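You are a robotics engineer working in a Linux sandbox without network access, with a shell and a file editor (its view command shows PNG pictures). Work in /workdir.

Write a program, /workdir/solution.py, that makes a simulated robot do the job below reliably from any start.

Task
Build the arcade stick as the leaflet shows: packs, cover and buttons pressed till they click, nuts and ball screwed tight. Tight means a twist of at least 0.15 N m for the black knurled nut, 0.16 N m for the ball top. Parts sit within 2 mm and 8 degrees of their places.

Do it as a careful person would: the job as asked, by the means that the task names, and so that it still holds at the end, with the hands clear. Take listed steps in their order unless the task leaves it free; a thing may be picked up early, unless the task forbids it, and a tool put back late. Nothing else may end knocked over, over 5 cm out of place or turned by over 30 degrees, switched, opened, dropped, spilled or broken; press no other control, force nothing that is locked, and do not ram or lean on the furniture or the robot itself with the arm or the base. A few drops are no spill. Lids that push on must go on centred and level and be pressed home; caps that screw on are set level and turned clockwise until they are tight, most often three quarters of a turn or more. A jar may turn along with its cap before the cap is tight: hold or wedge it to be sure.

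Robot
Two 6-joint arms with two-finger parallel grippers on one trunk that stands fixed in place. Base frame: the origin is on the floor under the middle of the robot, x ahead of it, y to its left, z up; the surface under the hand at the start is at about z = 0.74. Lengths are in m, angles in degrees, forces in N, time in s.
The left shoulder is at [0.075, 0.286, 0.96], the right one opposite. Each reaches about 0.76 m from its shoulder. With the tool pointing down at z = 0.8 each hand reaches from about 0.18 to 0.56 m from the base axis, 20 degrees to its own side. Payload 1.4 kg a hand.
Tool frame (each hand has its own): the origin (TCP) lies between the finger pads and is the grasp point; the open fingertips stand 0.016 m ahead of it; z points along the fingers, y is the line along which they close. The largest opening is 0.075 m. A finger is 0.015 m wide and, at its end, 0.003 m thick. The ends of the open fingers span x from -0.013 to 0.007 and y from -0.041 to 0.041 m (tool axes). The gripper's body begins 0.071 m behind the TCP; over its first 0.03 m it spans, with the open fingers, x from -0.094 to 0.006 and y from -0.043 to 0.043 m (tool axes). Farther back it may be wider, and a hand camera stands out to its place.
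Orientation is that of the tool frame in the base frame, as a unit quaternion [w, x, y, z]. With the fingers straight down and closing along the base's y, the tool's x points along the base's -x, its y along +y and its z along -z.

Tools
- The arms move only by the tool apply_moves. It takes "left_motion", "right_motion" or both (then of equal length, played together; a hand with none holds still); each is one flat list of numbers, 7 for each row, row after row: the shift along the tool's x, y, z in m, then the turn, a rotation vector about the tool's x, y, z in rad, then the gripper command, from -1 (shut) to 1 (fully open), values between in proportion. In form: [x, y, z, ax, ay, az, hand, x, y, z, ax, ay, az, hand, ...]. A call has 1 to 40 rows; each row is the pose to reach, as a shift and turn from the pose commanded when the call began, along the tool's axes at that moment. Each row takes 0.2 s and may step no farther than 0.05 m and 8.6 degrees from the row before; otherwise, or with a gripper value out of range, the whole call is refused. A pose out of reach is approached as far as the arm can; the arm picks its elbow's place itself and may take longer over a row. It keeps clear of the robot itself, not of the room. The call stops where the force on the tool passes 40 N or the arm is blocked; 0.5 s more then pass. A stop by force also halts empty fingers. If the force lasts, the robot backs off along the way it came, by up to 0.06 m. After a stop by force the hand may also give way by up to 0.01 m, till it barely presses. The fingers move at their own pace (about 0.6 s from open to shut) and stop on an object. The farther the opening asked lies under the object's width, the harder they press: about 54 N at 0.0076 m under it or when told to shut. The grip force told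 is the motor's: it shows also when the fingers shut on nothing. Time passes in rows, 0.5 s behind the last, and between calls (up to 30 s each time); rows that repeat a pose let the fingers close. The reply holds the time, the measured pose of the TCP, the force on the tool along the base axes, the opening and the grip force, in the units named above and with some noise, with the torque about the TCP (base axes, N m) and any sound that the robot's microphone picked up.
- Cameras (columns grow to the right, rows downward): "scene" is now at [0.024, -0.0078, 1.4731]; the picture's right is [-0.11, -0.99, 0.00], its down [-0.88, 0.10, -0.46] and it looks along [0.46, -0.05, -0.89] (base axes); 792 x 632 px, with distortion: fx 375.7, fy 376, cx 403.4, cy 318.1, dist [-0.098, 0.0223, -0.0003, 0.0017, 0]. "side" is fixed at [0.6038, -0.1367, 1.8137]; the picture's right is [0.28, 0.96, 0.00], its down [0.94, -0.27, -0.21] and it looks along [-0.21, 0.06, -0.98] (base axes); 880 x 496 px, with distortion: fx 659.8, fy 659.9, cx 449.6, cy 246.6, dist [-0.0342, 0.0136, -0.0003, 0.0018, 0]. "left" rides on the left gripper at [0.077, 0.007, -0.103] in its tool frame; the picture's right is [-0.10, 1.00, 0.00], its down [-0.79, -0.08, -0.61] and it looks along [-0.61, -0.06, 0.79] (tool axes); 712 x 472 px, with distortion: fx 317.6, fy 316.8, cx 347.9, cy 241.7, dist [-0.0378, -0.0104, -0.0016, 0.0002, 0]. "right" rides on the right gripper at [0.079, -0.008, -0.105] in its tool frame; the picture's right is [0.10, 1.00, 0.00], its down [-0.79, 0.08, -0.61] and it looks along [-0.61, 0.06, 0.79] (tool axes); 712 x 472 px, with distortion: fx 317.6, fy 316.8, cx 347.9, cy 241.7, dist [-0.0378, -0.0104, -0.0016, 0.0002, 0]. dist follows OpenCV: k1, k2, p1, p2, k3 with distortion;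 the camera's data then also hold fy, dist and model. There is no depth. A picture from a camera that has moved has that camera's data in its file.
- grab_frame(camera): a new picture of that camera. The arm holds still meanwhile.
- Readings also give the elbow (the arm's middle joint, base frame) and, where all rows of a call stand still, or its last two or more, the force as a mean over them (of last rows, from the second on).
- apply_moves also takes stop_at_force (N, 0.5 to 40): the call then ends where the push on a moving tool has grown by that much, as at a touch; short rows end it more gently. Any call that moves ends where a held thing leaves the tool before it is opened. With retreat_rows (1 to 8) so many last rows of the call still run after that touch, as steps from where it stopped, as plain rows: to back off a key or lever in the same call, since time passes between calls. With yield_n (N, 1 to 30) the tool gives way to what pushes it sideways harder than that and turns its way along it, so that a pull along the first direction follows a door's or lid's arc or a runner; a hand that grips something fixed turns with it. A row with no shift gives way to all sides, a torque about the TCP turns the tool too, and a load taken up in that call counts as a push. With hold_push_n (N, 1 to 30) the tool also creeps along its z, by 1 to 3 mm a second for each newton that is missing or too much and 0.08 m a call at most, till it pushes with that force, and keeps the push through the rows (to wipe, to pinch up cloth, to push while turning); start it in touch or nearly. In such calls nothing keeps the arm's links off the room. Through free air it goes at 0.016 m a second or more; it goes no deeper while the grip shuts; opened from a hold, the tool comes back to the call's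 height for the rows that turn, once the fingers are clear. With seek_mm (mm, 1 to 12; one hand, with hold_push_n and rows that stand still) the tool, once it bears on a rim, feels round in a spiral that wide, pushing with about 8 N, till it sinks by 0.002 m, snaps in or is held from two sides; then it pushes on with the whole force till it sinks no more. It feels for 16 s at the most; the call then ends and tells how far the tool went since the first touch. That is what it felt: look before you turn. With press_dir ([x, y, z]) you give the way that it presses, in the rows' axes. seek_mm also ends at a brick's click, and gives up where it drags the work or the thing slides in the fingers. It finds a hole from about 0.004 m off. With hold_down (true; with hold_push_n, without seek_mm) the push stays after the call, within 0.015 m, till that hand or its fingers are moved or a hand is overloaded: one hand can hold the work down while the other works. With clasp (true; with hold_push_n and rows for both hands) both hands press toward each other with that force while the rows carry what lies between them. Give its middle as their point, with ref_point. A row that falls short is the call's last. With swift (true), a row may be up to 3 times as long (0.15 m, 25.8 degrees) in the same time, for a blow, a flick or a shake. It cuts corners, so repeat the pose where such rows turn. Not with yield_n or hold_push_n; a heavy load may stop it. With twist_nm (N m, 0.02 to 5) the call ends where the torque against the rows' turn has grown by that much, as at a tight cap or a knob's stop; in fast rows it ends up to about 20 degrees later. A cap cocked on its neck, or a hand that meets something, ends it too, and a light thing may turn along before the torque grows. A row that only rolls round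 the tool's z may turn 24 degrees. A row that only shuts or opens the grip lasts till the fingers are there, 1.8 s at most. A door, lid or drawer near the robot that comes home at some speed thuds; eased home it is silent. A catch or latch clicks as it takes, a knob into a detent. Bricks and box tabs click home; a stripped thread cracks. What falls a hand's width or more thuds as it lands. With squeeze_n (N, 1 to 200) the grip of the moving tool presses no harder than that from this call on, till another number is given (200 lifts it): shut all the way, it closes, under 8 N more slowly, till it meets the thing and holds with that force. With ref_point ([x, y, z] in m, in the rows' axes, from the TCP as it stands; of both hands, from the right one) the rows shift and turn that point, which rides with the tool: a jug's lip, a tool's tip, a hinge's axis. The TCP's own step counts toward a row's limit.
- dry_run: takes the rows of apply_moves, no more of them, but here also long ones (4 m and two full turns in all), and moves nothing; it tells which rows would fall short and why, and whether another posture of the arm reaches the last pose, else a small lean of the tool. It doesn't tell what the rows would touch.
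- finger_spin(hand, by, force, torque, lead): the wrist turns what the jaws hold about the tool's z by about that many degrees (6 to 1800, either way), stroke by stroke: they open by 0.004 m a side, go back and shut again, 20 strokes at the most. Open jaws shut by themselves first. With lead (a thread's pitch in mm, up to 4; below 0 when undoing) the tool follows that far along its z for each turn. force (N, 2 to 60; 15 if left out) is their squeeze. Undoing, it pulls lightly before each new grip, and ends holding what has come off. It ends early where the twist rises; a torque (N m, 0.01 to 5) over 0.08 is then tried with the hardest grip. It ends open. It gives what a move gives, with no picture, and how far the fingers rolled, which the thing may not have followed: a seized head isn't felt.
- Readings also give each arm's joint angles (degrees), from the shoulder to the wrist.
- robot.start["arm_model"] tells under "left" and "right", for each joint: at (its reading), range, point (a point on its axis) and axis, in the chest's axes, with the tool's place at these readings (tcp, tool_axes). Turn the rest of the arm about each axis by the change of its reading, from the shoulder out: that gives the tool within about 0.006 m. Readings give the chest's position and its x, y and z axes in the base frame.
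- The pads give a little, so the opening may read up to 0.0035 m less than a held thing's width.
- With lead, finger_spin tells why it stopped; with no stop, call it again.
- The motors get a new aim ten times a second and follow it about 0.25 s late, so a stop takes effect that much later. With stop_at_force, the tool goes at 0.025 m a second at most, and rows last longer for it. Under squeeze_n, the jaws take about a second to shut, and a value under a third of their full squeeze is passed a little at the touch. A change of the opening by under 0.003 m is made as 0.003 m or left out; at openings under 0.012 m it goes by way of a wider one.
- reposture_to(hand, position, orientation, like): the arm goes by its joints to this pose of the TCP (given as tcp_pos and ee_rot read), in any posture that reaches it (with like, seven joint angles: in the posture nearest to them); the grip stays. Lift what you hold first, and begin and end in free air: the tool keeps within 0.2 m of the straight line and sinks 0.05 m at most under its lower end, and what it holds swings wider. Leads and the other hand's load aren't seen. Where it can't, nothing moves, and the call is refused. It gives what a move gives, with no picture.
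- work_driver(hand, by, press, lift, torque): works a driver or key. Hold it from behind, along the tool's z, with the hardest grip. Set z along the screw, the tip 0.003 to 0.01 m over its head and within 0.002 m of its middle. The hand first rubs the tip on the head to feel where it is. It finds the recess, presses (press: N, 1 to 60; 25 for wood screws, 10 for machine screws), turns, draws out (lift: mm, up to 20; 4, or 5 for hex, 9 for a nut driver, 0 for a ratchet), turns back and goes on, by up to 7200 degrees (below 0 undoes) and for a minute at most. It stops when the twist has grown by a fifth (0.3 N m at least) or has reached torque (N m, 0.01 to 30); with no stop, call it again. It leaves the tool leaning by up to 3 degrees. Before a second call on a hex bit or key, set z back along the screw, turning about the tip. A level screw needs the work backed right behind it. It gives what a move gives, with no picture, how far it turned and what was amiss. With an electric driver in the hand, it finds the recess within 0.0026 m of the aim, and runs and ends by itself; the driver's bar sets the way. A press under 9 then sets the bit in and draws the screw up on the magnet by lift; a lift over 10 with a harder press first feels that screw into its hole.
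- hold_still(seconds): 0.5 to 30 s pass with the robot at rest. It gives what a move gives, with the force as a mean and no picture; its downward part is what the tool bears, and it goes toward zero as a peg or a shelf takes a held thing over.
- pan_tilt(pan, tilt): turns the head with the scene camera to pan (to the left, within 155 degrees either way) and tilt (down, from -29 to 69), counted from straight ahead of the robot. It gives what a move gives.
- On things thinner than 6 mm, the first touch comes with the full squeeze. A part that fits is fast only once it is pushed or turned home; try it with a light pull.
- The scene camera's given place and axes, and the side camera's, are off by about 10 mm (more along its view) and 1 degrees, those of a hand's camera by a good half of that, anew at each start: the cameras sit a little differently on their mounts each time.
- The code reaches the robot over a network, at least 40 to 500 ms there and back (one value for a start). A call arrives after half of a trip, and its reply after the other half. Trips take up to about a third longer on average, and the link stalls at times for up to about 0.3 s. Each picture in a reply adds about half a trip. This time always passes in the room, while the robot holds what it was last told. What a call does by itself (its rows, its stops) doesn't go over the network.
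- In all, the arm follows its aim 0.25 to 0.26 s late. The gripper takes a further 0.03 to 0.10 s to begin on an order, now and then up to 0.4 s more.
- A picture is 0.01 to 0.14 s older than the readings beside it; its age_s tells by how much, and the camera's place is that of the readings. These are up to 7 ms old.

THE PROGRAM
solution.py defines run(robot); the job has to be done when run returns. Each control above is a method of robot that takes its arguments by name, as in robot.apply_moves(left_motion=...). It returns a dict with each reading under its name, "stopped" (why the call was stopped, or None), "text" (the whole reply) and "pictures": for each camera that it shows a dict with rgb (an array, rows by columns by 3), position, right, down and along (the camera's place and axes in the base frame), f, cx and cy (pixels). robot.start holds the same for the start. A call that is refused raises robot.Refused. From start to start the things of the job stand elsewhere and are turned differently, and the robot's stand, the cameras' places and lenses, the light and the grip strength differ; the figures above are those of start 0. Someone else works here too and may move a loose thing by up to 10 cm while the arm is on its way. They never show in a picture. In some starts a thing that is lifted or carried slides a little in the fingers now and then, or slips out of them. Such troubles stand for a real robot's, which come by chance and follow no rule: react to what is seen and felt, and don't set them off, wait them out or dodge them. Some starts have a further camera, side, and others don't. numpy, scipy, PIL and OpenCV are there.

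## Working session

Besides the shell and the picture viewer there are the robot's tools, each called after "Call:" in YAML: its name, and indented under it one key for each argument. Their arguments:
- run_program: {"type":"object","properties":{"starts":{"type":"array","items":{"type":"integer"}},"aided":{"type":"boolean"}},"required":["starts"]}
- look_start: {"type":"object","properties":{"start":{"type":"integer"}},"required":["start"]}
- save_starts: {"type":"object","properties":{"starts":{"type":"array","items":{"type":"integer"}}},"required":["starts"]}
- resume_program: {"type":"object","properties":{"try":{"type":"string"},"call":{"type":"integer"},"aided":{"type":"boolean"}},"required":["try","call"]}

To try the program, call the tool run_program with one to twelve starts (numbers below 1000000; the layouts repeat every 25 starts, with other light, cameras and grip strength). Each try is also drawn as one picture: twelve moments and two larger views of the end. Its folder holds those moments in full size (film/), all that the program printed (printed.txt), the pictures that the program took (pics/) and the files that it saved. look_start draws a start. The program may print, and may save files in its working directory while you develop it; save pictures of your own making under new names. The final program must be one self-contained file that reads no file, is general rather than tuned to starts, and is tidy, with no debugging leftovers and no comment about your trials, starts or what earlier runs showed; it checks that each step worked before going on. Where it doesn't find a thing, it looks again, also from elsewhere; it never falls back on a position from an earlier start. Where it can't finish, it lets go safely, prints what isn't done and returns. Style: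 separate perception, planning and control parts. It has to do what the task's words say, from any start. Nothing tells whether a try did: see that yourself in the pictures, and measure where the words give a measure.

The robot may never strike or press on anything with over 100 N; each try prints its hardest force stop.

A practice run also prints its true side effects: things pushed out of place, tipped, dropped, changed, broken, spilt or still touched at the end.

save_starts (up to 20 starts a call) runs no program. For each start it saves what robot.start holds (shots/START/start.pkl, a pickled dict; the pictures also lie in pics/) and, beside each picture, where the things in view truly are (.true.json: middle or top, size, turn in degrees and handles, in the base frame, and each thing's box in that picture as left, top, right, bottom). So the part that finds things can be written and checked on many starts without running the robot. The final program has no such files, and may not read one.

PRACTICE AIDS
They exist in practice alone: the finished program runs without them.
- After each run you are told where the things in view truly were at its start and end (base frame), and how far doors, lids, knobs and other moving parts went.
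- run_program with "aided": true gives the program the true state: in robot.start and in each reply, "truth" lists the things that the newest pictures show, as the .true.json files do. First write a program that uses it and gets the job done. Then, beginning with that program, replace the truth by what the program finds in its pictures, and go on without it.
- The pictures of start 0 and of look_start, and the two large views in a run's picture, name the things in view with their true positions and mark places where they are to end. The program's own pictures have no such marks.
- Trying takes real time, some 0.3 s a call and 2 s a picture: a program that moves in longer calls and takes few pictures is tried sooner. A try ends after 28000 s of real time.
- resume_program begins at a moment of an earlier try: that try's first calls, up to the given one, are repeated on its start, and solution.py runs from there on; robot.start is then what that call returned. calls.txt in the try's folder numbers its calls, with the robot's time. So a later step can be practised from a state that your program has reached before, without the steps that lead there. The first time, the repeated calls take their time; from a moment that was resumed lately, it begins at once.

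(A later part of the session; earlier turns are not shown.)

```bash
cd /workdir; cat src/f_calibration.py src/g_world.py
```

```text
# ======================================================================================================================
# Perception: the case, and the arms' calibration against it
# ======================================================================================================================

LOOSE_BELIEF = belief(30, 10)
POSE_NOISE = np.diag(np.r_[[0.4 * MM] * 3, [0.08 * DEG] * 3] ** 2)


def local_contrast(image, free):
    def smooth(width):
        return cv2.GaussianBlur(image * free, (0, 0), width) / (cv2.GaussianBlur(free, (0, 0), width) + 1e-4)
    return np.clip(smooth(1) - smooth(5), -0.5, 0.5) * free


def search_case(picture, free, guess, reach, yaws, lifts=(0.0,)):
    """Matches the pattern of the case's holes in a view from above that is made from the picture."""
    cell, half = 2 * MM, np.array([58, 85])
    pattern = np.full(2 * half + 1, 0.4, np.float32)
    for index, outline in enumerate([CASE_RIM] + CASE_HOLES[:-2]):
        cv2.fillConvexPoly(pattern, np.round((outline * MM / cell + half)[:, ::-1] * 16).astype(np.int32),
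                           float(index == 0), shift=4)
    pattern = local_contrast(pattern, np.ones_like(pattern))
    extra = int(reach / cell)
    xs, ys = (np.arange(-n - extra, n + extra + 1) * cell for n in half)
    plane = grid(xs, ys, [0.0]).reshape(len(xs), len(ys), 3)
    grey, found = np.log(picture.light.mean(-1) + 0.02) / 2, []
    for yaw, lift in itertools.product(yaws, lifts):
        frame = guess @ turn(Z, yaw) @ shift(z=lift)
        pixels = picture.project(carry(frame, plane))
        view = local_contrast(sample(grey, pixels), picture.is_free(pixels, free).astype(np.float32))
        scores = cv2.matchTemplate(view, pattern, cv2.TM_CCORR)
        row, column = np.unravel_index(scores.argmax(), scores.shape)
        found.append((scores.max(), frame @ shift((row - extra) * cell, (column - extra) * cell)))
    return max(found, key=lambda item: item[0])[1]


def fit_case(picture, free, guess, reaches=(8, 5, 3, 2, 2)):
    fit = fit_pose(CASE_FACE, [(picture, free)], guess, LOOSE_BELIEF, reaches=reaches)
    return fit if fit.support > 0.55 and fit.count > 70 else None


def standing(case):
    """The pose of the case when it stands level on the mat."""
    return shift(*place_of(case)[:2], CASE_TOP) @ turn(Z, np.arctan2(case[1, 0], case[0, 0]) / DEG)


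def pushed_case(fit, case):
    """The pose to which the case has been pushed according to a fit, or None if it may well be where it was."""
    offset = np.linalg.solve(fit.information + belief((10, 10, 1), (0.25, 0.25, 3)), fit.information @ offset_of(fit.frame, case))
    is_pushed = norm(offset[:2]) > 3 * MM or abs(offset[5]) > 0.7 * DEG
    return standing(nudged(case, offset)) if is_pushed else None


def find_leaflet(picture, bench):
    """The leaflet stands behind the case, a little to either side."""
    def contrast(frame):
        edges, _, pixels, across = picture.edge_lines(LEAFLET_SIDES, frame)
        sides = sample(picture.light, pixels - across), sample(picture.light, pixels + across)
        return np.clip(contrast_of(*sides, edges["tint"]), 0, 1).mean()
    return max(bench @ LEAFLET_POSE @ shift(y=np.arange(-30, 31) * MM), key=contrast)


def camera_from_case(picture, fit, case):
    """The camera's pose that puts the fitted case at its known place, and the covariance of that pose."""
    lever = np.eye(6)
    lever[:3, 3:] = np.cross(np.eye(3), picture.eye - place_of(fit.frame)).T
    covariance = lever @ np.linalg.inv(fit.information + LOOSE_BELIEF) @ lever.T
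    return case @ inverse(fit.frame) @ picture.camera, covariance


def fit_fingers(picture, tool, opening):
    """Where the fingers truly are in the hand's camera; `tool` is where they are told to be."""
    shape, free = finger_outline(opening), picture.free
    starts = [moved(tool, depth * axis_of(picture.camera)) for depth in np.arange(-20, 21, 4) * MM]
    _, frame = max((best_shift(shape, picture, free, start, 28, 1.5) for start in starts), key=lambda item: item[0])
    return fit_pose(shape, [(picture, free)], frame, belief(8, 0.6), pose(tool[:3, :3], place_of(frame)), (4, 3, 2, 2, 2))


class Calibration:
    """Where one arm's fingers and camera truly are for a reading of its joints.

    The terms are the joints' zero errors, their give under load and their play, and small poses of the shoulder,
    the fingers and the camera. They are fitted to all that the hand's camera has seen of the case and the fingers.
    """

    POSE_UNITS = np.array([MM] * 3 + [DEG] * 3)
    EXPECTED = np.r_[np.zeros(6), [0.07, 0.04, 0.08, 0.33, 0.42, 0.3], [-0.14, -0.04, -0.01, -0.03, -0.07, -0.04],
                     -0.8 * DEG * np.eye(6)[4], np.zeros(12)]
    SPREADS = np.r_[[1, 1, 1, 3, 3, 3], [0.02, 0.03, 0.04, 0.12, 0.12, 0.1], [0.02] * 6,
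                    [18, 15, 5, 0.4, 0.5, 0.8] * POSE_UNITS, [1, 1, 1, 0.2, 0.2, 0.2] * POSE_UNITS,
                    [5, 5, 8, 0.5, 0.5, 0.5] * POSE_UNITS]

    def __init__(self, hand, told_mount):
        self.hand, self.told_mount = hand, told_mount
        self.terms = self.EXPECTED.copy()
        self.sightings, self.finger_sightings = [], []

    def footing(self, terms):
        return about(shoulder_of(self.hand), twist(terms[..., 18:24]))

    def mount(self, terms=None):
        return self.told_mount @ twist((self.terms if terms is None else terms)[..., 30:36])

    def tool(self, joints, travel=0.0, terms=None):
        """`travel` tells which way each joint last went, from -1 to 1."""
        terms = self.terms if terms is None else terms
        true = joints + terms[..., :6] + terms[..., 6:12] * gravity_torques(self.hand, joints) + terms[..., 12:18] * travel
        return self.footing(terms) @ chain(self.hand, true)[0] @ twist(terms[..., 24:30])

    def joints(self, tool, exact=True):
        true = solve_joints(self.hand, inverse(self.footing(self.terms)) @ tool @ inverse(twist(self.terms[24:30])))
        joints = true - self.terms[:6]
        return joints - self.terms[6:12] * gravity_torques(self.hand, np.nan_to_num(joints)) if exact else joints

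    def add_fingers(self, picture, fit):
        root = np.linalg.cholesky(fit.information + belief(50, 20)).T
        self.finger_sightings.append((picture.camera, fit.frame, root))
        self.refit()

    def add_camera(self, joints, travel, camera, covariance):
        root = np.linalg.cholesky(np.linalg.inv(covariance + POSE_NOISE)).T
        self.sightings = self.sightings[:24] + self.sightings[24:][-30:] + [(joints, travel, camera, root)]
        self.refit()

    def misfits(self, terms):
        """Groups of whitened misfits, for each row of `terms`."""
        groups = [offset_of(camera @ inverse(self.mount(terms)), fingers) @ root.T
                  for camera, fingers, root in self.finger_sightings]
        groups = np.stack(groups, 1) if groups else np.zeros((len(terms), 0, 6))
        if self.sightings:
            joints, travel, cameras, roots = map(np.array, zip(*self.sightings))
            predicted = self.tool(joints, travel, terms[:, None]) @ self.mount(terms[:, None])
            groups = np.concatenate([groups, (roots @ offset_of(predicted, cameras)[..., None])[..., 0]], 1)
        return groups

    def refit(self):
        probes = np.vstack([np.zeros(36), np.eye(36)]) * 1e-3 * self.SPREADS
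        for rounds in range(8):
            groups = self.misfits(self.terms + probes)
            weights = np.ones(groups.shape[1]) if rounds == 0 else 1 / np.sqrt(1 + dot(groups[0], groups[0]) / 30)
            groups = (groups * weights[:, None]).reshape(len(probes), -1)
            slopes = (groups[1:] - groups[0]) / 1e-3
            step = -np.linalg.solve(slopes @ slopes.T + np.eye(36),
                                    slopes @ groups[0] + (self.terms - self.EXPECTED) / self.SPREADS)
            self.terms = self.terms + step * self.SPREADS
            if rounds and abs(step).max() < 0.02:
                break


# ======================================================================================================================
# What is known of the bench
# ======================================================================================================================

@dataclass(eq=False)
class Part:
    """A part is loose, held or mounted. `views` are the close views of it where it lies; `unseen` are the directions
    in which a ball's bore may yet be; `turned` is how far the fingers have turned on it since it was mounted."""
    kind: Kind
    frame: np.ndarray
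    state: str = "loose"
    views: list = field(default_factory=list)
    support: float = 0.0
    setbacks: int = 0
    turned: float = 0.0
    is_fast: bool = False
    unseen: np.ndarray = field(default_factory=lambda: spread_directions(500))


@dataclass
class Obstacle:
    """Surfaces are exactly known and may be approached closely; all else is better given room."""
    shape: Shape
    frame: np.ndarray
    margin: float = 1.5 * MM
    is_surface: bool = False

    def __post_init__(self):
        corners = carry(self.frame, self.shape.corners)
        self.low, self.high, self.inward = corners.min(0), corners.max(0), inverse(self.frame)


def inside_by(area, points):
    """How far points lie inside a rectangle; below zero outside it."""
    return np.minimum(points[..., :2] - area[0], area[1] - points[..., :2]).min(-1)


class World:
    """The bench is placed by where the case is first found. The case itself may get pushed about on it."""

    def __init__(self):
        self.bench, self.case, self.leaflet, self.washer_place = None, None, None, None
        self.grounds, self.props, self.parts, self.blanks, self.last_places, self.raised_hands = [], [], [], [], {}, {}

    def set_bench(self, case):
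        self.bench, self.case, self.leaflet, stand = case, case, case @ LEAFLET_POSE, case @ STAND_POSE
        self.washer_place = place_of(stand) * [1, 1, 0] + WASHER_STAND_TOP * Z
        self.grounds = [Obstacle(MAT, case, 1 * MM, True), Obstacle(TABLE, case, 1 * MM, True), Obstacle(STAND_FOOT, stand)]
        self.props = [Obstacle(PEGS, case), Obstacle(CARD, case, 2 * MM), Obstacle(STAND_PIN, stand)]

    def move_case(self, case):
        say("CASE MOVED", offset_of(case, self.case) / PU, offset_of(case, self.bench) / PU)  # dev
        for part in self.parts:
            if part.state == "mounted":
                part.frame = case @ inverse(self.case) @ part.frame
        self.case = case

    def uprights(self):
        """What stands up from the bench, the case first."""
        if self.case is None:
            return []
        return [Obstacle(CASE_BODY, self.case, 1 * MM, True), Obstacle(CASE_STUDS, self.case),
                Obstacle(LEAFLET, self.leaflet, 5 * MM), *self.props]

    def on_bench(self, points):
        return carry(inverse(self.bench), points)

    def inside_case(self, points):
        return inside_by(CASE_AREA, carry(inverse(self.case), points))

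    def obstacles(self, hand=None, but=None):
        found = [Obstacle(part.kind.shape, part.frame) for part in self.parts if part is not but and part.state != "held"]
        for other in SIDES:
            if hand not in (None, other):
                found.append(Obstacle(PARKED_ARM, pose(place=shoulder_of(other)), 20 * MM))
                if other in self.raised_hands:
                    found.append(Obstacle(WHOLE_HAND, self.raised_hands[other], 12 * MM))
        return self.grounds + self.uprights() + found

    def floor(self, point):
        """The height of what lies under a point."""
        if self.inside_case(point) > 0:
            return CASE_TOP
        if norm((point - self.washer_place)[:2]) < 6 * MM:
            return WASHER_STAND_TOP
        return MAT_TOP if inside_by(MAT_AREA, self.on_bench(point)) > 0 else TABLE_TOP

    def resting(self, kind, attitude, point):
        """The pose of a part that is turned so and rests on what lies under the point."""
        return pose(attitude[:3, :3], np.r_[point[:2], self.floor(point) + kind.shape.depth(attitude)])

    def at_mat_edge(self, kind, point):
        return abs(inside_by(MAT_AREA, self.on_bench(point))) < kind.shape.radius + 8 * MM

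    def stands_plainly(self, part):
        return part.kind is not BALL and part.frame[2, 2] > 0.998 and not self.at_mat_edge(part.kind, place_of(part.frame))

    def stretches(self):
        """Places whose surroundings together cover the table, the far ones first."""
        places = grid((0.19, 0.03, -0.13), np.linspace(0.4, -0.46, 6), [0.0]).reshape(3, 6, 3)
        places[1] = places[1, ::-1]
        return carry(self.bench, places.reshape(-1, 3))

    def loose_parts(self):
        return [part for part in self.parts if part.state == "loose"]

    def lose(self, part):
        self.parts.remove(part)
        self.last_places[part.kind] = place_of(part.frame)

    def forget_loose_parts(self):
        self.parts, self.blanks = [part for part in self.parts if part.state != "loose"], []

    def parts_at(self, point):
        return [part for part in self.parts
                if part.state != "held" and part.kind.shape.distance(carry(inverse(part.frame), point)) < 2 * MM]

    def is_blank(self, kind, point):
        """Whether a close look has shown that no such part is there."""
        return any(other is kind and norm(place - point) < 0.015 for other, place in self.blanks)

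    def lacking(self, parts):
        """The kinds that the leaflet calls for beyond the given parts."""
        return list((Counter(step.kind for step in LEAFLET_STEPS) - Counter(part.kind for part in parts)).elements())

    def lookalikes(self, kind):
        unmounted = self.lacking(part for part in self.parts if part.state == "mounted")
        return [kind] + [other for group in LOOKALIKES if kind in group for other in group
                         if other is not kind and other in unmounted]

    def hulls(self, but=None, unchecked=True):
        """The corners of each convex piece of the parts."""
        return [carry(part.frame, piece.corners) for part in self.parts for piece in part.kind.shape.pieces
                if part is not but and (unchecked or part.views or part.state != "loose")]
```

```bash
cd /workdir; cat src/h_parts.py
```

```text
# ======================================================================================================================
# Perception: the parts
# ======================================================================================================================

CELL, RING = 2 * MM, 4 * MM
PLAINLY_THERE, STILL_THERE = 0.85, 0.65
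HUES = dict(red=(5, 2.3), orange=(36, 2.2), yellow=(55, 2.2), green=(130, 1.35), blue=(-144, 1.3), purple=(-86, 0.65))
HUE_CIRCLE = np.exp(2j * np.pi * np.arange(3) / 3) * np.sqrt(2 / 3)


def likeness(colour, departure):
    """How well departures from the bare surface's colour (as logarithms) suit a part of this colour, from 0 to 1."""
    brightness, chroma = departure.mean(-1), departure @ HUE_CIRCLE
    if colour in HUES:
        hue, strength = HUES[colour]
        off_hue = np.angle(chroma * np.exp(-1j * hue * DEG), deg=True)
        return np.clip(2.5 * abs(chroma) / strength - 0.5, 0, 1) * np.exp(-(off_hue / 15) ** 4)
    shade = dict(white=brightness / 0.5, black=-brightness / 1.6 - 0.15, grey=brightness / 0.3)[colour]
    return np.clip(shade, 0, 1) * np.clip(2 - abs(chroma) / 0.25, 0, 1)


def blurred(image, weights, width):
    """A weighted mean over a neighbourhood that is `width` cells wide."""
    weights = weights.astype(np.float32)[..., None]
    stack = np.dstack([image.reshape(weights.shape[:2] + (-1,)) * weights, weights]).astype(np.float32)
    coarse = max(1, int(width / 2))
    small = cv2.GaussianBlur(cv2.resize(stack, None, fx=1 / coarse, fy=1 / coarse, interpolation=cv2.INTER_AREA), (0, 0), width / coarse)
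    stack = cv2.resize(small, stack.shape[1::-1])
    return (stack[..., :-1] / (stack[..., -1:] + 1e-4)).reshape(image.shape)


class Overview:
    """A picture as seen from above: how each cell of the bench departs from the colour of the bare surface there."""

    def __init__(self, world, picture):
        self.world, self.picture = world, picture
        xs, ys = (np.arange(low - 0.03, high + 0.03, CELL) for low, high in TABLE_AREA.T)
        cells = grid(xs, ys, [0.0]).reshape(len(xs), len(ys), 3)
        case, mat, table = world.inside_case(carry(world.bench, cells)), inside_by(MAT_AREA, cells), inside_by(TABLE_AREA, cells)
        self.corner = cells[0, 0].copy()
        cells[case < 0, 2] = MAT_TOP - CASE_TOP
        self.places = carry(world.bench, cells)
        self.pixels = picture.project(self.places)
        uprights = [carry(thing.frame, piece.corners) for thing in world.uprights() for piece in thing.shape.pieces]
        marks = [carry(world.case, level(outline, 0)) for outline in CASE_HOLES + CASE_RAILS + [CASE_STRIPE]]
        self.shown = np.where(case < 0, picture.is_free(self.pixels, picture.without(uprights, 1)),
                              picture.is_free(self.pixels, picture.without(uprights[1:], 1)))
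        self.plain = self.shown & ((case < 0) | picture.is_free(self.pixels, picture.without(marks, 2)))
        self.plain &= (abs(case) > 3 * MM) & (abs(mat + 1 * MM) > 3 * MM) & (table > 3 * MM)
        colours = np.log(sample(picture.light, self.pixels) + DARK_NOISE)
        self.ground = np.zeros_like(colours)
        for surface in (case > 0, (case <= 0) & (mat > 0), mat <= 0):
            bare = self.plain & surface
            if bare.any():
                usual = np.median(colours[bare], 0)
                ground = usual
                for tolerance in (1.0, 0.6, 0.35):
                    ground = usual + blurred(colours - usual, bare & (norm(colours - ground) < tolerance), 14)
                self.ground[surface] = ground[surface]
        self.departure = colours - self.ground

    def usable(self, kind):
        return (self.shown if kind.colour in HUES else self.plain).astype(np.uint8)

    def spots(self, kind, free, count):
        """The pixels and places at which the bench looks most like this kind of part."""
        usable = self.usable(kind) & self.picture.is_free(self.pixels, free)
        like, width = likeness(kind.colour, self.departure), 0.6 * np.ptp(kind.shape.corners, axis=0)[:2].min() / 2 / CELL
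        response = blurred(like * usable, 0.4 + 0.6 * usable, width) - 0.8 * blurred(like, usable, 3 * width)
        peaks = np.argwhere((response >= cv2.dilate(response, np.ones((7, 7)))) & (response > 0.06))
        found = []
        for place in self.places[tuple(peaks[np.argsort(-response[tuple(peaks.T)])].T)]:
            if len(found) < count and all(norm(place - other) > 1.3 * kind.shape.radius for other in found):
                found.append(place)
        return found


def oddness(frame):
    return np.interp(frame[2, 2], (-0.8, -0.5, 0.98, 1), (0.08, 0.04, 0.04, 0))


class Patch:
    """A finer look at an overview round one spot, for matching silhouettes against the colour of a kind of part."""

    def __init__(self, overview, kind, free, spot, reach):
        self.world, self.picture, self.kind, self.spot = overview.world, overview.picture, kind, spot
        self.cell = 1 * MM if kind.shape.radius < 0.04 else 2 * MM
        self.half = int((1.5 * kind.shape.radius + reach + 2 * RING) / self.cell)
        self.reach, steps = int(reach / self.cell), np.arange(-self.half, self.half + 1) * self.cell
        places = spot + grid(steps, steps, [0.0]).reshape(len(steps), len(steps), 3)
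        pixels, cells = self.picture.project(places), ((self.world.on_bench(places) - overview.corner) / CELL)[..., 1::-1]
        departure = np.log(sample(self.picture.light, pixels) + DARK_NOISE) - sample(overview.ground, cells, cv2.INTER_NEAREST)
        self.usable = (self.picture.is_free(pixels, free) & self.picture.is_free(cells, overview.usable(kind))).astype(np.float32)
        self.like = np.max([likeness(colour, departure) for colour in (kind.colour, kind.label) if colour], 0).astype(np.float32) * self.usable

    def flattened(self, points):
        """Where the lines of sight through points meet the level of the spot."""
        eye = self.picture.eye
        return eye + (points - eye) * ((self.spot[2] - eye[2]) / (points[..., 2:] - eye[2]))

    def lifted(self, place, z):
        eye = self.picture.eye
        return eye + (place - eye) * (z - eye[2]) / (place[2] - eye[2])

    def scores(self, frame, reach):
        """By how much the colour suits the part better inside its silhouette than round it, for each shift."""
        half = self.half - reach
        inside = np.zeros((2 * half + 1,) * 2, np.uint8)
        for piece in self.kind.shape.pieces:
            cells = (self.flattened(carry(frame, piece.corners)) - self.spot)[:, 1::-1] / self.cell + half
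            middle = cells.mean(0)
            outline = cv2.convexHull(np.round((cells - 0.4 * unit(cells - middle)) * 16).astype(np.int32))
            cv2.fillConvexPoly(inside, outline, 1, shift=4)
        ring = cv2.dilate(inside, cv2.getStructuringElement(cv2.MORPH_ELLIPSE, (2 * int(RING / self.cell) + 1,) * 2)) - inside
        means = [cv2.matchTemplate(self.like, mask, cv2.TM_CCORR)
                 / np.maximum(cv2.matchTemplate(self.usable, mask, cv2.TM_CCORR), least * mask.sum() + 1)
                 for mask, least in ((inside.astype(np.float32), 0.75), (ring.astype(np.float32), 0.4))]
        return means[0] - means[1]

    def match(self, attitude):
        """The best score of the part in this attitude, and its pose."""
        height = self.world.resting(self.kind, attitude, self.spot)[2, 3]
        scores = self.scores(pose(attitude[:3, :3], self.lifted(self.spot, height)), self.reach)
        place = self.spot + np.r_[np.subtract(np.unravel_index(scores.argmax(), scores.shape), self.reach), 0] * self.cell
        height = self.world.resting(self.kind, attitude, self.lifted(place, height))[2, 3]
        return scores.max(), pose(attitude[:3, :3], self.lifted(place, height))

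    def score(self, frame):
        middle = self.reach
        offset = (self.flattened(place_of(frame)) - self.spot) / self.cell
        row, column = np.clip(np.round(offset[:2]), -middle, middle).astype(int)
        return self.scores(moved(frame, self.lifted(self.spot - np.array([row, column, 0]) * self.cell, frame[2, 3])
                                 - self.lifted(self.spot, frame[2, 3])), middle)[middle + row, middle + column]

    def matches(self):
        """Scores and poses, best first."""
        attitudes = likely_attitudes(self.world, self.kind, self.lifted(self.spot, self.spot[2] + 5 * MM))
        found = [(score - oddness(frame), frame) for score, frame in map(self.match, attitudes)]
        return sorted(found, key=lambda item: -item[0])


def levelled(kind, frame):
    """The attitude in which the part can rest that is nearest to the given one."""
    up, ups = frame[2, :3], (np.array(kind.rests)[:, None] @ kind.spins)[..., 2, :3].reshape(-1, 3)
    nearest = ups[(ups @ up).argmax()]
    if kind.is_round:
        nearest = np.r_[unit(up[:2] + 1e-9) * norm(nearest[:2]), nearest[2]]
    return pose((swing_onto(swing(frame, nearest), Z) @ frame)[:3, :3], place_of(frame))


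def likely_attitudes(world, kind, point):
    """The ways in which a part may lie at a point; at the mat's edge it may lean outward."""
    yaws = turn(Z, np.arange(0, 360, 15))
    groups = [yaws[:round(kind.period / 15) if abs(rest[2, 2]) > 0.99 else 24] @ rest for rest in kind.rests]
    if world.at_mat_edge(kind, point) and kind.shape.radius < 0.04:
        local = world.on_bench(point)
        insides = np.r_[local[:2] - MAT_AREA[0], MAT_AREA[1] - local[:2]]
        hinge = swing(world.bench, np.array([-Y, X, Y, -X])[insides.argmin()])
        groups += [turn(hinge, tilt) @ groups[0] for tilt in ((15, 30, 45) if kind.is_round else (18,))]
    return np.concatenate(groups[:1] if kind is BALL else groups)


def centred(kind, picture, free, frame, reach):
    """The pose, at the same height, at which the part's edges lie best on those of the picture."""
    score, shifted = best_shift(kind.shape, picture, free, frame, reach / picture.pixel_size(place_of(frame)))
    return score, pose(frame[:3, :3], picture.on_level(picture.project(place_of(shifted)), frame[2, 3])[0])


def refine_resting(world, kind, frame, views, reaches=(5, 3, 2, 2)):
    """Fits a loose part. It lies flat unless the pictures say otherwise."""
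    flat = world.resting(kind, levelled(kind, frame), place_of(frame))
    if kind is BALL:
        return fit_pose(kind.shape, views, frame, belief((10, 10, 2), 0.01), reaches=reaches)
    fit = fit_pose(kind.shape, views, flat, belief((10, 10, 0.4), (1, 1, 25)), reaches=reaches)
    leaning = fit_pose(kind.shape, views, frame, belief((10, 10, 3), (15, 15, 25)), reaches=reaches)
    return leaning if leaning.evidence > fit.evidence + 0.06 else fit


def distinct(kind, scored, count):
    """The best-scoring poses that differ in attitude."""
    chosen = []
    for _, frame in sorted(scored, key=lambda item: -item[0]):
        if len(chosen) < count and all(kind.turn_between(frame, other) > 18 for other in chosen):
            chosen.append(frame)
    return chosen


def recognise(overview, part, kinds, views, reach):
    """What lies near the part's supposed place: how plainly the newest view shows it, its kind, and its pose."""
    world, (picture, free), found = overview.world, views[-1], []
    spot = picture.on_level(picture.project(place_of(part.frame)), world.floor(place_of(part.frame)))[0]
    for kind in kinds:
        patch, drafts = Patch(overview, kind, free, spot, reach), []
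        matches = patch.matches()
        matches = [(score + (frame[2, 2] > 0.999 and kind.is_round), frame) for score, frame in matches]
        best = sorted(score for score, _ in matches)[-2:][0]
        for frame in distinct(kind, [match for match in matches if match[0] > best - 0.25], 32):
            _, frame = centred(kind, picture, free, frame, 3 * MM if best > 0.45 else reach)
            fit = fit_pose(kind.shape, views, frame, belief((10, 10, 3), (12, 12, 20)), reaches=(6, 3, 2))
            drafts.append((fit.evidence + patch.score(fit.frame), fit.frame))
        for frame in distinct(kind, drafts, 3) + [part.frame] * (kind is part.kind and len(views) > 1):
            fit = refine_resting(world, kind, frame, views)
            silhouette = patch.score(fit.frame)
            found.append((fit.evidence + silhouette - oddness(fit.frame), silhouette, kind, fit.frame))
    _, silhouette, kind, frame = max(found, key=lambda item: item[0])
    return silhouette + fit_pose(kind.shape, views[-1:], frame, belief(1, 1), reaches=(3, 2)).evidence, kind, frame


def identify(overview, part):
    """Brings a loose part up to date from a close view; tells whether it is there."""
    world, picture = overview.world, overview.picture
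    views = part.views[-2:] + [(picture, picture.without(world.hulls(but=part, unchecked=False)))]
    score, kind, frame = recognise(overview, part, world.lookalikes(part.kind), views, (8 if part.views else 20) * MM)
    say("identify", part.kind.name, "->", kind.name, "views", len(views), "score %.2f" % score, "tilt %.0f" % angle_between(axis_of(frame), Z), "slant %.0f" % angle_between(picture.eye - place_of(frame), Z), offset_of(frame, part.frame)[:3] / MM, place_of(frame) / MM)  # dev
    note("fit", number=picture.number, kind=kind.name, frame=frame, score=score, views=len(views), before=part.frame, was=part.kind.name)  # dev
    if score < (STILL_THERE if part.views else PLAINLY_THERE):
        if not part.views:
            return False
        part.views = []
        return identify(overview, part)
    if kind is BALL and part.kind is BALL:
        frame = pose(part.frame[:3, :3], place_of(frame))
    part.kind, part.frame, part.views, part.support = kind, frame, views, score
    for other in world.parts_at(place_of(frame)):
        if other.state == "loose" and not other.views:
            world.parts.remove(other)
    if kind is BALL:
        find_bore(part, *views[-1], 2 * MM)
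    return True


def shows_well(picture, part, target):
    """Whether a close view of one part is also good for another."""
    place = place_of(part.frame)
    return (gap(part.frame, target.frame)[0] < 0.12 and angle_between(picture.eye - place, Z) < 50
            and picture.is_free(picture.project(place + 0.02 * np.c_[circle(8), np.zeros(8)])).all())


def find_parts(world, picture, wanted, least_score):
    """Looks for the wanted kinds of part, plainest first, wherever no part is known to be; adds them to the world."""
    overview = Overview(world, picture)
    for kinds in SEARCH_ORDER:
        missing = [kind for kind in wanted if kind in kinds]
        if not missing:
            continue
        free = picture.without(world.hulls(), 1)
        spots = overview.spots(missing[0], free, len(missing) + 4)
        best = {kind: [Patch(overview, kind, free, spot, 5 * MM + kind.shape.radius ** 2 / 0.11).matches()[0] for spot in spots]
                for kind in set(missing)}
        note("candidates", best={kind.name: value for kind, value in best.items()})  # dev
        scores = np.array([[-1 if world.is_blank(kind, place_of(frame)) else score for score, frame in best[kind]]
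                           for kind in missing])
        for row, column in zip(*linear_sum_assignment(-scores)):
            frame = best[missing[row]][column][1]
            if scores[row, column] > least_score and not world.parts_at(place_of(frame)):
                world.parts.append(Part(missing[row], frame, support=scores[row, column]))


def find_bore(part, picture, free, reach):
    """Turns the ball's frame to where its bore shows, or else to where it may yet be; tells whether it shows."""
    _, frame = best_shift(BALL.shape, picture, free, part.frame, reach / picture.pixel_size(place_of(part.frame)))
    frame = fit_pose(BALL.shape, [(picture, free)], frame, belief(5, 0.01)).frame
    directions = spread_directions(4000)
    first = unit(np.cross(directions, [0.48, 0.6, 0.64]))
    rings = directions[:, None] + np.multiply.outer([0.1, 0.28], circle(8) @ np.stack([first, np.cross(directions, first)], 1))
    pixels = picture.project(carry(frame, BALL_RADIUS * MM * unit(rings)))
    inside, outside = np.log(sample(picture.light, pixels) + DARK_NOISE)
    shown = angle_between(swing(frame, directions), picture.eye - place_of(frame)) < 60
    shown &= picture.is_free(pixels[1], free).all(-1) & (np.median(outside[..., 0] - outside[..., 1], -1) > 0.8)
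    darkness = shown * (np.quantile(outside[..., 0], 0.25, axis=-1) - inside[..., 0].mean(-1))
    seen, bore_at = darkness.max() > 0.45, -Z
    if seen:
        bore_at = unit(np.maximum(darkness - 0.6 * darkness.max(), 0) @ directions)
        part.unseen = directions[angle_between(directions, bore_at) < 10]
    else:
        for candidates in (part.unseen, spread_directions(500)):
            part.unseen = candidates[~shown[(candidates @ directions.T).argmax(1)]]
            if len(part.unseen) > 5:
                break
        if shown[0]:
            crowds = (part.unseen @ part.unseen.T > np.cos(25 * DEG)).sum(1)
            bore_at = part.unseen[(crowds * (3 - part.unseen[:, 2])).argmax()]
    rotation = swing_onto(-Z, bore_at)
    say("bore", seen, "%.2f" % darkness.max(), "shown", shown.sum(), "turned %.0f" % angle_between(-Z, bore_at), "tilt %.0f" % angle_between(swing(part.frame, bore_at), -Z), offset_of(frame, part.frame)[:3] / MM)  # dev
    note("bore", number=picture.number, frame=frame @ rotation, seen=seen, darkness=darkness.max())  # dev
    part.frame, part.unseen = part.frame @ rotation, part.unseen @ rotation[:3, :3]
    return seen


def fit_held(picture, kind, in_hand, surety):
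    """The pose in the tool's frame of a part between the fingers, and the best evidence that there has been for it.

    A part that has shown more plainly before is taken to have moved only where that fits much better.
    """
    tool, shape, views = picture.tool, kind.shape_over_case, [(picture, picture.free)]
    slack = belief((2, 0.4, 2), (1, 0.01 if kind is BALL else 3, 1), tool)
    stayed = fit_pose(shape, views, tool @ in_hand, belief(0.2, 0.2), reaches=(3, 2))
    eased, *slid = (fit_pose(shape, views, tool @ shift(*slide) @ in_hand, slack, reaches=(6, 4, 3, 2, 2))
                    for slide in np.array([(0, 0, 0), (0, 0, 5), (4, 0, 0), (-4, 0, 0)]) * MM)
    slipped = max(slid, key=lambda fit: fit.evidence)
    handicap = 0.15 if eased.evidence < surety - 0.1 else -0.03
    _, fit = max([(stayed.evidence, stayed), (eased.evidence - handicap, eased), (slipped.evidence - 0.15, slipped)],
                 key=lambda item: item[0])
    say("held", kind.name, "evidence %.2f %.2f %.2f" % (stayed.evidence, eased.evidence, slipped.evidence), "support %.2f" % fit.support, fit.count, offset_of(inverse(tool) @ fit.frame, in_hand) / PU)  # dev
    note("held", number=picture.number, kind=kind.name, frame=fit.frame, before=tool @ in_hand, evidence=fit.evidence)  # dev
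    return inverse(tool) @ fit.frame, max(surety, fit.evidence) if fit is stayed else fit.evidence


def height_on_seat(picture, part):
    """How far a mounted part shows above its seat; NaN if it doesn't show there."""
    fits = [fit_pose(part.kind.shape_over_case, [(picture, picture.free)], moved(part.frame, lift * Z), belief((0.7, 0.7, 3), 1.5))
            for lift in (0, 5 * MM)]
    fit = max(fits, key=lambda fit: fit.evidence)
    say("seated", part.kind.name, "evidence %.2f" % fit.evidence, "support %.2f" % fit.support, fit.count, offset_of(fit.frame, part.frame) / PU)  # dev
    note("seated", number=picture.number, kind=part.kind.name, frame=fit.frame, before=part.frame, evidence=fit.evidence)  # dev
    return offset_of(fit.frame, part.frame)[2] if fit.evidence > 0.45 else np.nan
```

```bash
cd /workdir; cat src/i_planning.py
```

```text
# ======================================================================================================================
# Planning
# ======================================================================================================================

HOVER = 0.035
FINGER_GAP, RELEASE_GAP = 5 * MM, 2.5 * MM
AMPLE_ROOM = 0.02
REGRASP_COST = 6.0
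STROKE_STEP, STROKE_GAP = 5.0, 7 * MM
PARKED = np.array([-40, 10, 90, 80, 90, -15.0])
TRUNK_PROBES = np.array([sphere for sphere in hand_spheres(0.06) if sphere[2] < -0.03 or sphere[2] > 0.012])


def room_for(frames, spheres, obstacles):
    """For each pose of a set of spheres: the least room beyond each obstacle's margin, and to anything but surfaces."""
    centres, radii = carry(frames, spheres[:, :3]).reshape(-1, 3), np.tile(spheres[:, 3], len(frames))
    owners = np.repeat(np.arange(len(frames)), len(spheres))
    room, elbow_room = np.full((2, len(frames)), AMPLE_ROOM)
    if not len(frames):
        return room, elbow_room
    low, high = centres - radii[:, None], centres + radii[:, None]
    lowest, highest = low.min(0), high.max(0)
    for obstacle in obstacles:
        start, end = obstacle.low - obstacle.margin - AMPLE_ROOM, obstacle.high + obstacle.margin + AMPLE_ROOM
        if (lowest > end).any() or (highest < start).any():
            continue
        near = np.flatnonzero(low[:, 2] < end[2])
        near = near[((low[near] < end) & (high[near] > start)).all(1)]
        left = obstacle.shape.distance(carry(obstacle.inward, centres[near])) - radii[near] - obstacle.margin
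        np.minimum.at(room, owners[near], left)
        if not obstacle.is_surface:
            np.minimum.at(elbow_room, owners[near], left)
    return room, elbow_room


def strain(joints):
    """A cost that grows toward the joints' ends and toward a stretched arm, and is infinite beyond them."""
    margins = np.minimum(joints - JOINT_LIMITS[:, 0], JOINT_LIMITS[:, 1] - joints)
    margins[..., 2] -= 22
    cost = (np.clip(1 - margins / 20, 0, None) ** 2).sum(-1)
    return np.where(margins.min(-1) > 3, cost, np.inf)


def part_spheres(kind):
    corners = kind.shape.corners
    corners = corners[::3] if kind.is_round else np.vstack([corners, kind.shape.edges["point"][::4]])
    return np.c_[corners, np.full(len(corners), 1 * MM)]


@dataclass
class Choice:
    """A pose, or a run of poses, for a hand."""
    hand: str
    tool: np.ndarray
    cost: float


@dataclass
class Grasp(Choice):
    width: float
    opening: float
    skew: float

    def is_like(self, hand, tools):
        distance, angle = gap(self.tool, tools)
        return (self.hand == hand) & (distance < 0.012) & (angle < 17)


def cost_of(choice):
    return choice.cost


class Planner:
    """Chooses poses and paths for one hand."""

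    def __init__(self, world, calibration):
        self.world, self.calibration, self.hand = world, calibration, calibration.hand
        self.trunk = [Obstacle(CHEST, np.eye(4), 15 * MM), Obstacle(SHOULDER, pose(place=shoulder_of(self.hand)), 14 * MM)]

    def trunk_room(self, joints):
        return room_for(chain(self.hand, joints)[0], TRUNK_PROBES, self.trunk)[0]

    def reach_costs(self, tools):
        joints = self.calibration.joints(tools, exact=False)
        costs = strain(joints)
        near = np.flatnonzero(np.isfinite(costs) & (place_of(tools @ shift(z=-0.1))[:, 0] < 0.32))
        room = self.trunk_room(joints[near])
        costs[near] += np.where(room > 0, np.clip(1 - room / 0.01, 0, None) ** 2, np.inf)
        return costs

    def pose_costs(self, tools, opening, obstacles, hover=HOVER):
        """What it costs to come down to each pose from above with the fingers that far apart."""
        costs = np.where(axis_of(tools)[:, 2] < -0.45, 0.0, np.inf)
        for lift in (0, hover):
            alive = np.flatnonzero(np.isfinite(costs))
            costs[alive] += self.reach_costs(moved(tools[alive], lift * Z)) / 2
        spheres = hand_spheres(opening)
        for lift, chosen in ((0, spheres[[0, 3, -1]]), (0, spheres), (hover / 2, spheres), (hover, spheres)):
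            alive = np.flatnonzero(np.isfinite(costs))
            room, elbow_room = room_for(moved(tools[alive], lift * Z), chosen, obstacles)
            crowding = 3 * np.clip(1 - elbow_room / 0.008, 0, None) ** 2 * (chosen is spheres) / (1 + 2 * (lift > 0))
            costs[alive] += np.where(room > 0, crowding, np.inf)
        return costs + (angle_between(axis_of(tools), -Z) / 35) ** 2 + 4 * axis_of(tools, 1)[:, 2] ** 2

    def grasp_costs(self, kind, frame, obstacles, grasps=None, widths=None, finger_gap=FINGER_GAP, stroke=0, favoured=None):
        """For each grasp of a part at this pose: the cost and the tool's pose at the best spin.

        The hand is to be able to turn the part clockwise from there by `stroke` spins. Poses like that of the
        `favoured` grasp are cheaper.
        """
        grasps, widths = (kind.grasps, kind.widths) if grasps is None else (grasps, widths)
        tools = (frame @ kind.spins)[:, None] @ grasps
        costs = np.empty(tools.shape[:2])
        for width in np.unique(widths):
            chosen = widths == width
            costs[:, chosen] = self.pose_costs(tools[:, chosen].reshape(-1, 4, 4), width + 2 * finger_gap,
                                               obstacles).reshape(len(tools), -1)
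        costs = np.mean([np.roll(costs, spins, 0) for spins in range(stroke + 1)], 0)
        if favoured is not None:
            costs += np.where(favoured.is_like(self.hand, tools), gap(tools, favoured.tool)[1] / 30, 2.5)
        best, columns = costs.argmin(0), np.arange(len(grasps))
        return costs[best, columns], tools[best, columns]

    def raised(self, joints, lift):
        """The posture that much higher: straight up where that is in reach, else tipped back at the shoulder."""
        tool = chain(self.hand, joints)[0]
        higher = solve_joints(self.hand, moved(tool, lift * Z))
        if strain(higher) < strain(joints) + 0.5:
            return higher
        return joints - np.eye(6)[1] * lift / max(0.2, norm((place_of(tool) - shoulder_of(self.hand))[:2])) / DEG

    def path(self, start, goal, spheres, but=None):
        """Joint postures from one to another, over whatever lies between."""
        obstacles, best = self.world.obstacles(self.hand, but), None
        for lift in (0, 0.02, 0.04, 0.06, 0.09, 0.12, 0.16, 0.2):
            first, last = self.raised(start, lift), self.raised(goal, lift)
            count = int(abs(last - first).max() / 1.5) + 2
            postures = np.linspace(first, last, count)
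            room = np.minimum(room_for(self.calibration.tool(postures), spheres, obstacles)[0], self.trunk_room(postures) + 0.01)
            wanted = np.minimum(0.015, np.minimum(room[0] + 0.002 * np.arange(count), room[-1] + 0.002 * np.arange(count)[::-1]))
            shortfall = (np.maximum(wanted, 0.004) - 0.001 - room).max()
            if best is None or shortfall < best[0]:
                best = shortfall, lift, first, last
            if shortfall <= 0:
                break
        _, lift, first, last = best
        return [first, last, goal] if lift else [goal]

    def practice_views(self, joints, count):
        """Postures that differ widely and all show the case, in a handy order."""
        yaw, pitch, lean, side, distance = grid(np.arange(0, 360, 20), range(-20, 51, 14), (-22, 0, 22), (-0.08, 0, 0.08), (0.2, 0.26)).T
        attitudes, eye = tool_pose(np.zeros(3), yaw, pitch) @ turn(X, lean), place_of(self.calibration.mount())
        sights = eye + np.outer(distance, [-np.sin(17 * DEG), 0, np.cos(17 * DEG)])
        targets = carry(self.world.case, np.outer(side, Y) - 0.01 * X)
        tools = moved(attitudes, targets - (attitudes[:, :3, :3] @ sights[..., None])[..., 0])
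        postures = self.calibration.joints(tools, exact=False)
        usable = (self.reach_costs(tools) < 0.5) & (angle_between(place_of(tools @ pose(place=eye)) - targets, Z) < 42)
        spheres = hand_spheres(FULL_OPENING) + [0, 0, 0, 0.02]
        postures = postures[usable][room_for(tools[usable], spheres, self.world.obstacles(self.hand))[0] > 0.015]
        scaled = postures / [20, 25, 25, 30, 15, 60]
        chosen = [norm(scaled - scaled.mean(0)).argmin()]
        while len(chosen) < count:
            chosen.append(norm(scaled[:, None] - scaled[chosen]).min(1).argmax())
        tour = [joints]
        while chosen:
            tour.append(postures[chosen.pop(int(abs(postures[chosen] - tour[-1]).max(1).argmin()))])
        return tour[1:]

    def cheapest_with_room(self, tools, costs, joints, spheres, room, but=None):
        """The poses in reach that leave this much room, cheapest first, and their costs with the way there."""
        costs = costs + self.reach_costs(tools)
        costs += np.nan_to_num(abs(self.calibration.joints(tools, exact=False) - joints).max(1)) / 120
        order = np.argsort(costs)[:min(400, np.isfinite(costs).sum())]
        order = order[room_for(tools[order], spheres, self.world.obstacles(self.hand, but))[0] > room]
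        return tools[order], costs[order]

    def viewpoint(self, target, joints, distance, slant, toward=Z, avoid=(), but=None):
        """A pose from which the hand's camera sees a point at a slant to `toward`, and not as the eyes in `avoid` did."""
        yaw, pitch, ahead, scale = grid(np.arange(0, 360, 15), np.arange(-22.5, 76, 7.5), (9, 17, 25), (1, 1.25, 1.6)).T
        attitudes, eye = tool_pose(np.zeros(3), yaw, pitch), place_of(self.calibration.mount())
        sights = eye + (distance * scale)[:, None] * np.c_[-np.sin(ahead * DEG), 0 * ahead, np.cos(ahead * DEG)]
        tools = moved(attitudes, target - (attitudes[:, :3, :3] @ sights[..., None])[..., 0])
        backs = place_of(tools @ pose(place=eye)) - target
        costs = ((angle_between(backs, toward) - slant) / 15) ** 2 + 3 * (scale - 1) + abs(ahead - 17) / 40
        for other in avoid:
            costs += 6 * np.exp(-(angle_between(backs, other - target) / 35) ** 2)
        tools, costs = self.cheapest_with_room(tools, costs, joints, hand_spheres(FULL_OPENING), 0.012, but)
        if not len(tools):
            return Choice(self.hand, None, np.inf)
        lines = target + (place_of(tools @ pose(place=eye))[:, None] - target) * np.linspace(0.08, 0.9, 14)[:, None]
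        room = room_for(pose(place=lines.reshape(-1, 3)), np.zeros((1, 4)), self.world.obstacles(self.hand, but))[0]
        costs += 8 * np.clip(1 - room.reshape(-1, 14).min(1) / 0.008, 0, 2)
        return Choice(self.hand, tools[costs.argmin()], costs.min())

    def showing_pose(self, in_hand, joints, spheres):
        """A pose, low in front of the robot, in which the underside of a held part faces the other arm."""
        side = SIDES[self.hand]
        x, z, yaw, pitch, roll = grid((0.3, 0.36), (0.87, 0.9), range(0, 360, 15), range(15, 91, 15), range(-90, 181, 45)).T
        tools = tool_pose(np.c_[x, np.full(len(x), 0.03 * side), z], yaw, pitch) @ turn(Z, roll)
        costs = (angle_between(-axis_of(tools @ in_hand), [0, -side, -0.25]) / 15) ** 2 + z / 0.05
        costs[axis_of(tools)[:, 1] * side > 0.1] = np.inf
        tools, costs = self.cheapest_with_room(tools, costs, joints, spheres, 0.015)
        return Choice(self.hand, tools[costs.argmin()], costs.min()) if len(tools) else Choice(self.hand, None, np.inf)

    def pressing_pose(self, part, joints):
        """A pose in which the shut fingertips touch the middle of a part's top."""
        top = place_of(part.frame) + part.kind.shape.corners[:, 2].max() * Z
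        tools = tool_pose(top, *grid(np.arange(0, 360, 15), np.arange(-45, 46, 7.5)).T) @ shift(0, 0, -FINGERTIP)
        costs = self.pose_costs(moved(tools, 4 * MM * Z), 0, self.world.obstacles(self.hand, part), 0.02)
        costs += (angle_between(axis_of(tools), -Z) / 20) ** 2
        costs += np.nan_to_num(abs(self.calibration.joints(tools, exact=False) - joints).max(1)) / 60
        return Choice(self.hand, tools[costs.argmin()], costs.min())

    def turning_costs(self, tools, opening, part):
        """The fingertips may pass things closely; the rest of the hand swings wider and is given more room."""
        spheres = hand_spheres(opening)
        spheres[:, 3] += np.interp(spheres[:, 2], (-8 * MM, 10 * MM), (3 * MM, -1 * MM))
        room = room_for(tools, spheres, self.world.obstacles(self.hand, part))[0]
        return np.where(room > 0, self.reach_costs(tools), np.inf)

    def first_stroke(self, part, frame, in_hand, opening):
        """The poses through which a part that is at `frame` can be turned clockwise in the grasp that brought it."""
        tools = frame @ turn(Z, -np.arange(0, 220, STROKE_STEP)) @ inverse(in_hand)
        return tools[:max(2, np.argmin(np.r_[np.isfinite(self.turning_costs(tools, opening, part)), False]))]

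    def best_stroke(self, part, thread):
        """The poses of the longest clockwise sweep of the fingers round a mounted part."""
        best, point = Choice(self.hand, None, np.inf), place_of(part.frame) + thread.height * MM * Z
        for lean in (0, 7.5, -7.5, 15, -15, 22.5, -22.5, 30, -30, 37.5):
            tools = pose(place=point) @ turn(Z, -np.arange(0, 720, STROKE_STEP)) @ pinch(thread.bite, 180 - lean)
            costs = self.turning_costs(tools, thread.width * MM + 2 * STROKE_GAP, part) + self.reach_costs(moved(tools, 0.025 * Z))
            edges = np.flatnonzero(np.diff(np.r_[False, np.isfinite(costs), False])).reshape(-1, 2)
            for start, end in edges[np.diff(edges)[:, 0] > 5]:
                cost = 1000 / (STROKE_STEP * (end - start - 1)) + costs[start:end].mean() / 2 + abs(lean) / 15
                best = min(best, Choice(self.hand, tools[start:end], cost), key=cost_of)
        return best


class Route:
    """How a part gets to its seat: at once, or by being set down on the mat and taken again in another grasp."""

    def __init__(self, world, planners, part, step):
        self.world, self.planners, self.part, self.kind, self.step = world, planners, part, part.kind, step
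        self.seat_costs, self.stations, self.tables, self.values = {}, None, {}, None

    def obstacles(self, hand):
        return self.world.obstacles(hand, self.part)

    def at_seat(self, hand, grasps=None, widths=None):
        stroke = 3 if isinstance(self.step.fastening, Thread) else 0
        costs, tools = map(np.array, zip(*[
            self.planners[hand].grasp_costs(self.kind, self.world.case @ arrival, self.obstacles(hand), grasps, widths,
                                            RELEASE_GAP, stroke) for arrival in self.step.arrivals()]))
        costs = 1.5 * costs + np.array(self.step.tilts)[:, None] / 3
        best, columns = costs.argmin(0), np.arange(costs.shape[1])
        return costs[best, columns], tools[best, columns]

    def free_spots(self):
        """Roomy places on the mat, within easy reach of either hand or of both."""
        half = self.kind.shape.corners.max(0)[:2].min()
        spots = grid(*(np.arange(low + half + 0.012, high - half - 0.011, 0.012) for low, high in MAT_AREA.T), [0.0])
        spots = carry(self.world.bench, spots) * [1, 1, 0] + (MAT_TOP + 0.004) * Z
        upright = [obstacle for obstacle in self.world.obstacles(but=self.part) if obstacle.shape not in (MAT, TABLE)]
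        room = np.min([obstacle.shape.distance(carry(obstacle.inward, spots)) for obstacle in upright], 0) - half
        base = np.where(room > 0.012, 3 * np.clip(1 - room / 0.05, 0, None) ** 2, np.inf)
        base += norm(spots - place_of(self.part.frame)) + norm(spots - place_of(self.world.case @ self.step.seat))
        reach = [((norm((spots - shoulder_of(hand))[:, :2]) - 0.4) / 0.08) ** 2 for hand in SIDES]
        chosen = []
        for costs in (sum(reach), *reach, sum(reach), *reach):
            costs = costs + base + sum(np.where(norm(spots - spot) < 0.06, np.inf, 0) for spot in chosen)
            if np.isfinite(costs.min()):
                chosen.append(spots[costs.argmin()])
        return chosen

    def find_stations(self):
        """Resting poses on the mat, each with what is left to do from there."""
        kind, frames, risks = self.kind, [], []
        overturned = angle_between(axis_of(self.part.frame), Z) > 15
        for spot, (index, rest) in itertools.product(self.free_spots(), enumerate(kind.rests)):
            up = axis_of(rest)[2]
            if index == 0 or overturned and up > -0.99:
                yaws = [0] if index == 0 and kind.is_round else np.arange(0, kind.period if index == 0 else 360, 30)
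                frames += [self.world.resting(kind, turn(Z, yaw) @ rest, spot) for yaw in yaws]
                risks += [1.5 * bool(index)] * len(yaws)
        frames, risks = np.reshape(frames, (-1, 4, 4)), np.array(risks)
        fits = room_for(frames, part_spheres(kind), self.world.obstacles(but=self.part))[1] > 0.005
        fits &= room_for(moved(frames, 0.01 * Z), part_spheres(kind), self.world.obstacles(but=self.part))[0] > 0.005
        self.stations, risks = frames[fits], risks[fits]
        self.tables = {hand: np.reshape([planner.grasp_costs(kind, frame, self.obstacles(hand))[0] for frame in self.stations],
                                        (-1, len(kind.grasps))) for hand, planner in self.planners.items()}
        self.values = np.full(len(self.stations), np.inf)
        for _ in range(4):
            self.values = REGRASP_COST + risks + np.min([(table + kind.costs + self.costs_to_go(hand)).min(1)
                                                         for hand, table in self.tables.items()], 0)

    def costs_to_go(self, hand):
        if hand not in self.seat_costs:
            self.seat_costs[hand] = self.at_seat(hand)[0]
        if self.stations is None or not len(self.stations):
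            return self.seat_costs[hand]
        return np.minimum(self.seat_costs[hand], (self.tables[hand] + self.values[:, None]).min(0))

    def grasp(self, favoured=None):
        """The best first grasp, or None. Where none fits, the fingers open less, or shut askew and so turn the part."""
        for finger_gap, skews in ((FINGER_GAP, [0]), (RELEASE_GAP, [0]), *((FINGER_GAP, [-skew, skew]) for skew in (15, 30, 45, 60))):
            picks = [(hand, skew, *planner.grasp_costs(self.kind, about(place_of(self.part.frame), turn(Z, skew)) @ self.part.frame,
                                                       self.world.obstacles(hand, None if skew else self.part),
                                                       finger_gap=finger_gap, favoured=favoured))
                     for hand, planner in self.planners.items() for skew in skews]
            picks = [pick for pick in picks if np.isfinite(pick[2]).any()]
            while picks:
                best = min((self.best_of(*pick, finger_gap) for pick in picks), key=cost_of)
                if best.cost < REGRASP_COST + 1 or self.stations is not None:
                    if np.isfinite(best.cost):
                        return best
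                    break
                self.find_stations()
        return None

    def best_of(self, hand, skew, costs, tools, finger_gap):
        """Of one hand's grasps, the one with the cheapest way on."""
        costs = costs + self.kind.costs + self.costs_to_go(hand)
        best = costs.argmin()
        width = self.kind.widths[best]
        return Grasp(hand, tools[best], costs[best], width, width + 2 * finger_gap, skew)

    def to_seat(self, hand, grasp, width):
        (cost,), (tool,) = self.at_seat(hand, grasp[None], np.array([width]))
        return Choice(hand, tool, cost)

    def to_station(self, hand, grasp, width):
        if self.stations is None:
            self.find_stations()
        best = Choice(hand, None, np.inf)
        for frame, value in sorted(zip(self.stations, np.minimum(self.values, 100)), key=lambda item: item[1]):
            if value < best.cost:
                (cost,), (tool,) = self.planners[hand].grasp_costs(self.kind, moved(frame, 1.5 * MM * Z), self.obstacles(hand),
                                                                   grasp[None], np.array([width]), RELEASE_GAP)
                best = min(best, Choice(hand, tool, cost + value), key=cost_of)
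        return best

    def to_mat(self, hand, spheres):
        """A pose low over the mat in which to let go of the part, however it is held."""
        attitudes = tool_pose(np.zeros(3), *grid(np.arange(0, 360, 30), np.arange(-30, 46, 15)).T)
        depths = (spheres[:, 3] - carry(attitudes, spheres[:, :3])[..., 2]).max(1) + 2 * MM
        tools = products(pose(place=np.array(self.free_spots()) * [1, 1, 0] + MAT_TOP * Z), moved(attitudes, np.outer(depths, Z)))
        costs = self.planners[hand].reach_costs(tools) + angle_between(axis_of(tools), -Z) / 30
        costs[room_for(tools, spheres, self.obstacles(hand))[0] < 0] = np.inf
        return Choice(hand, tools[costs.argmin()], costs.min())
```

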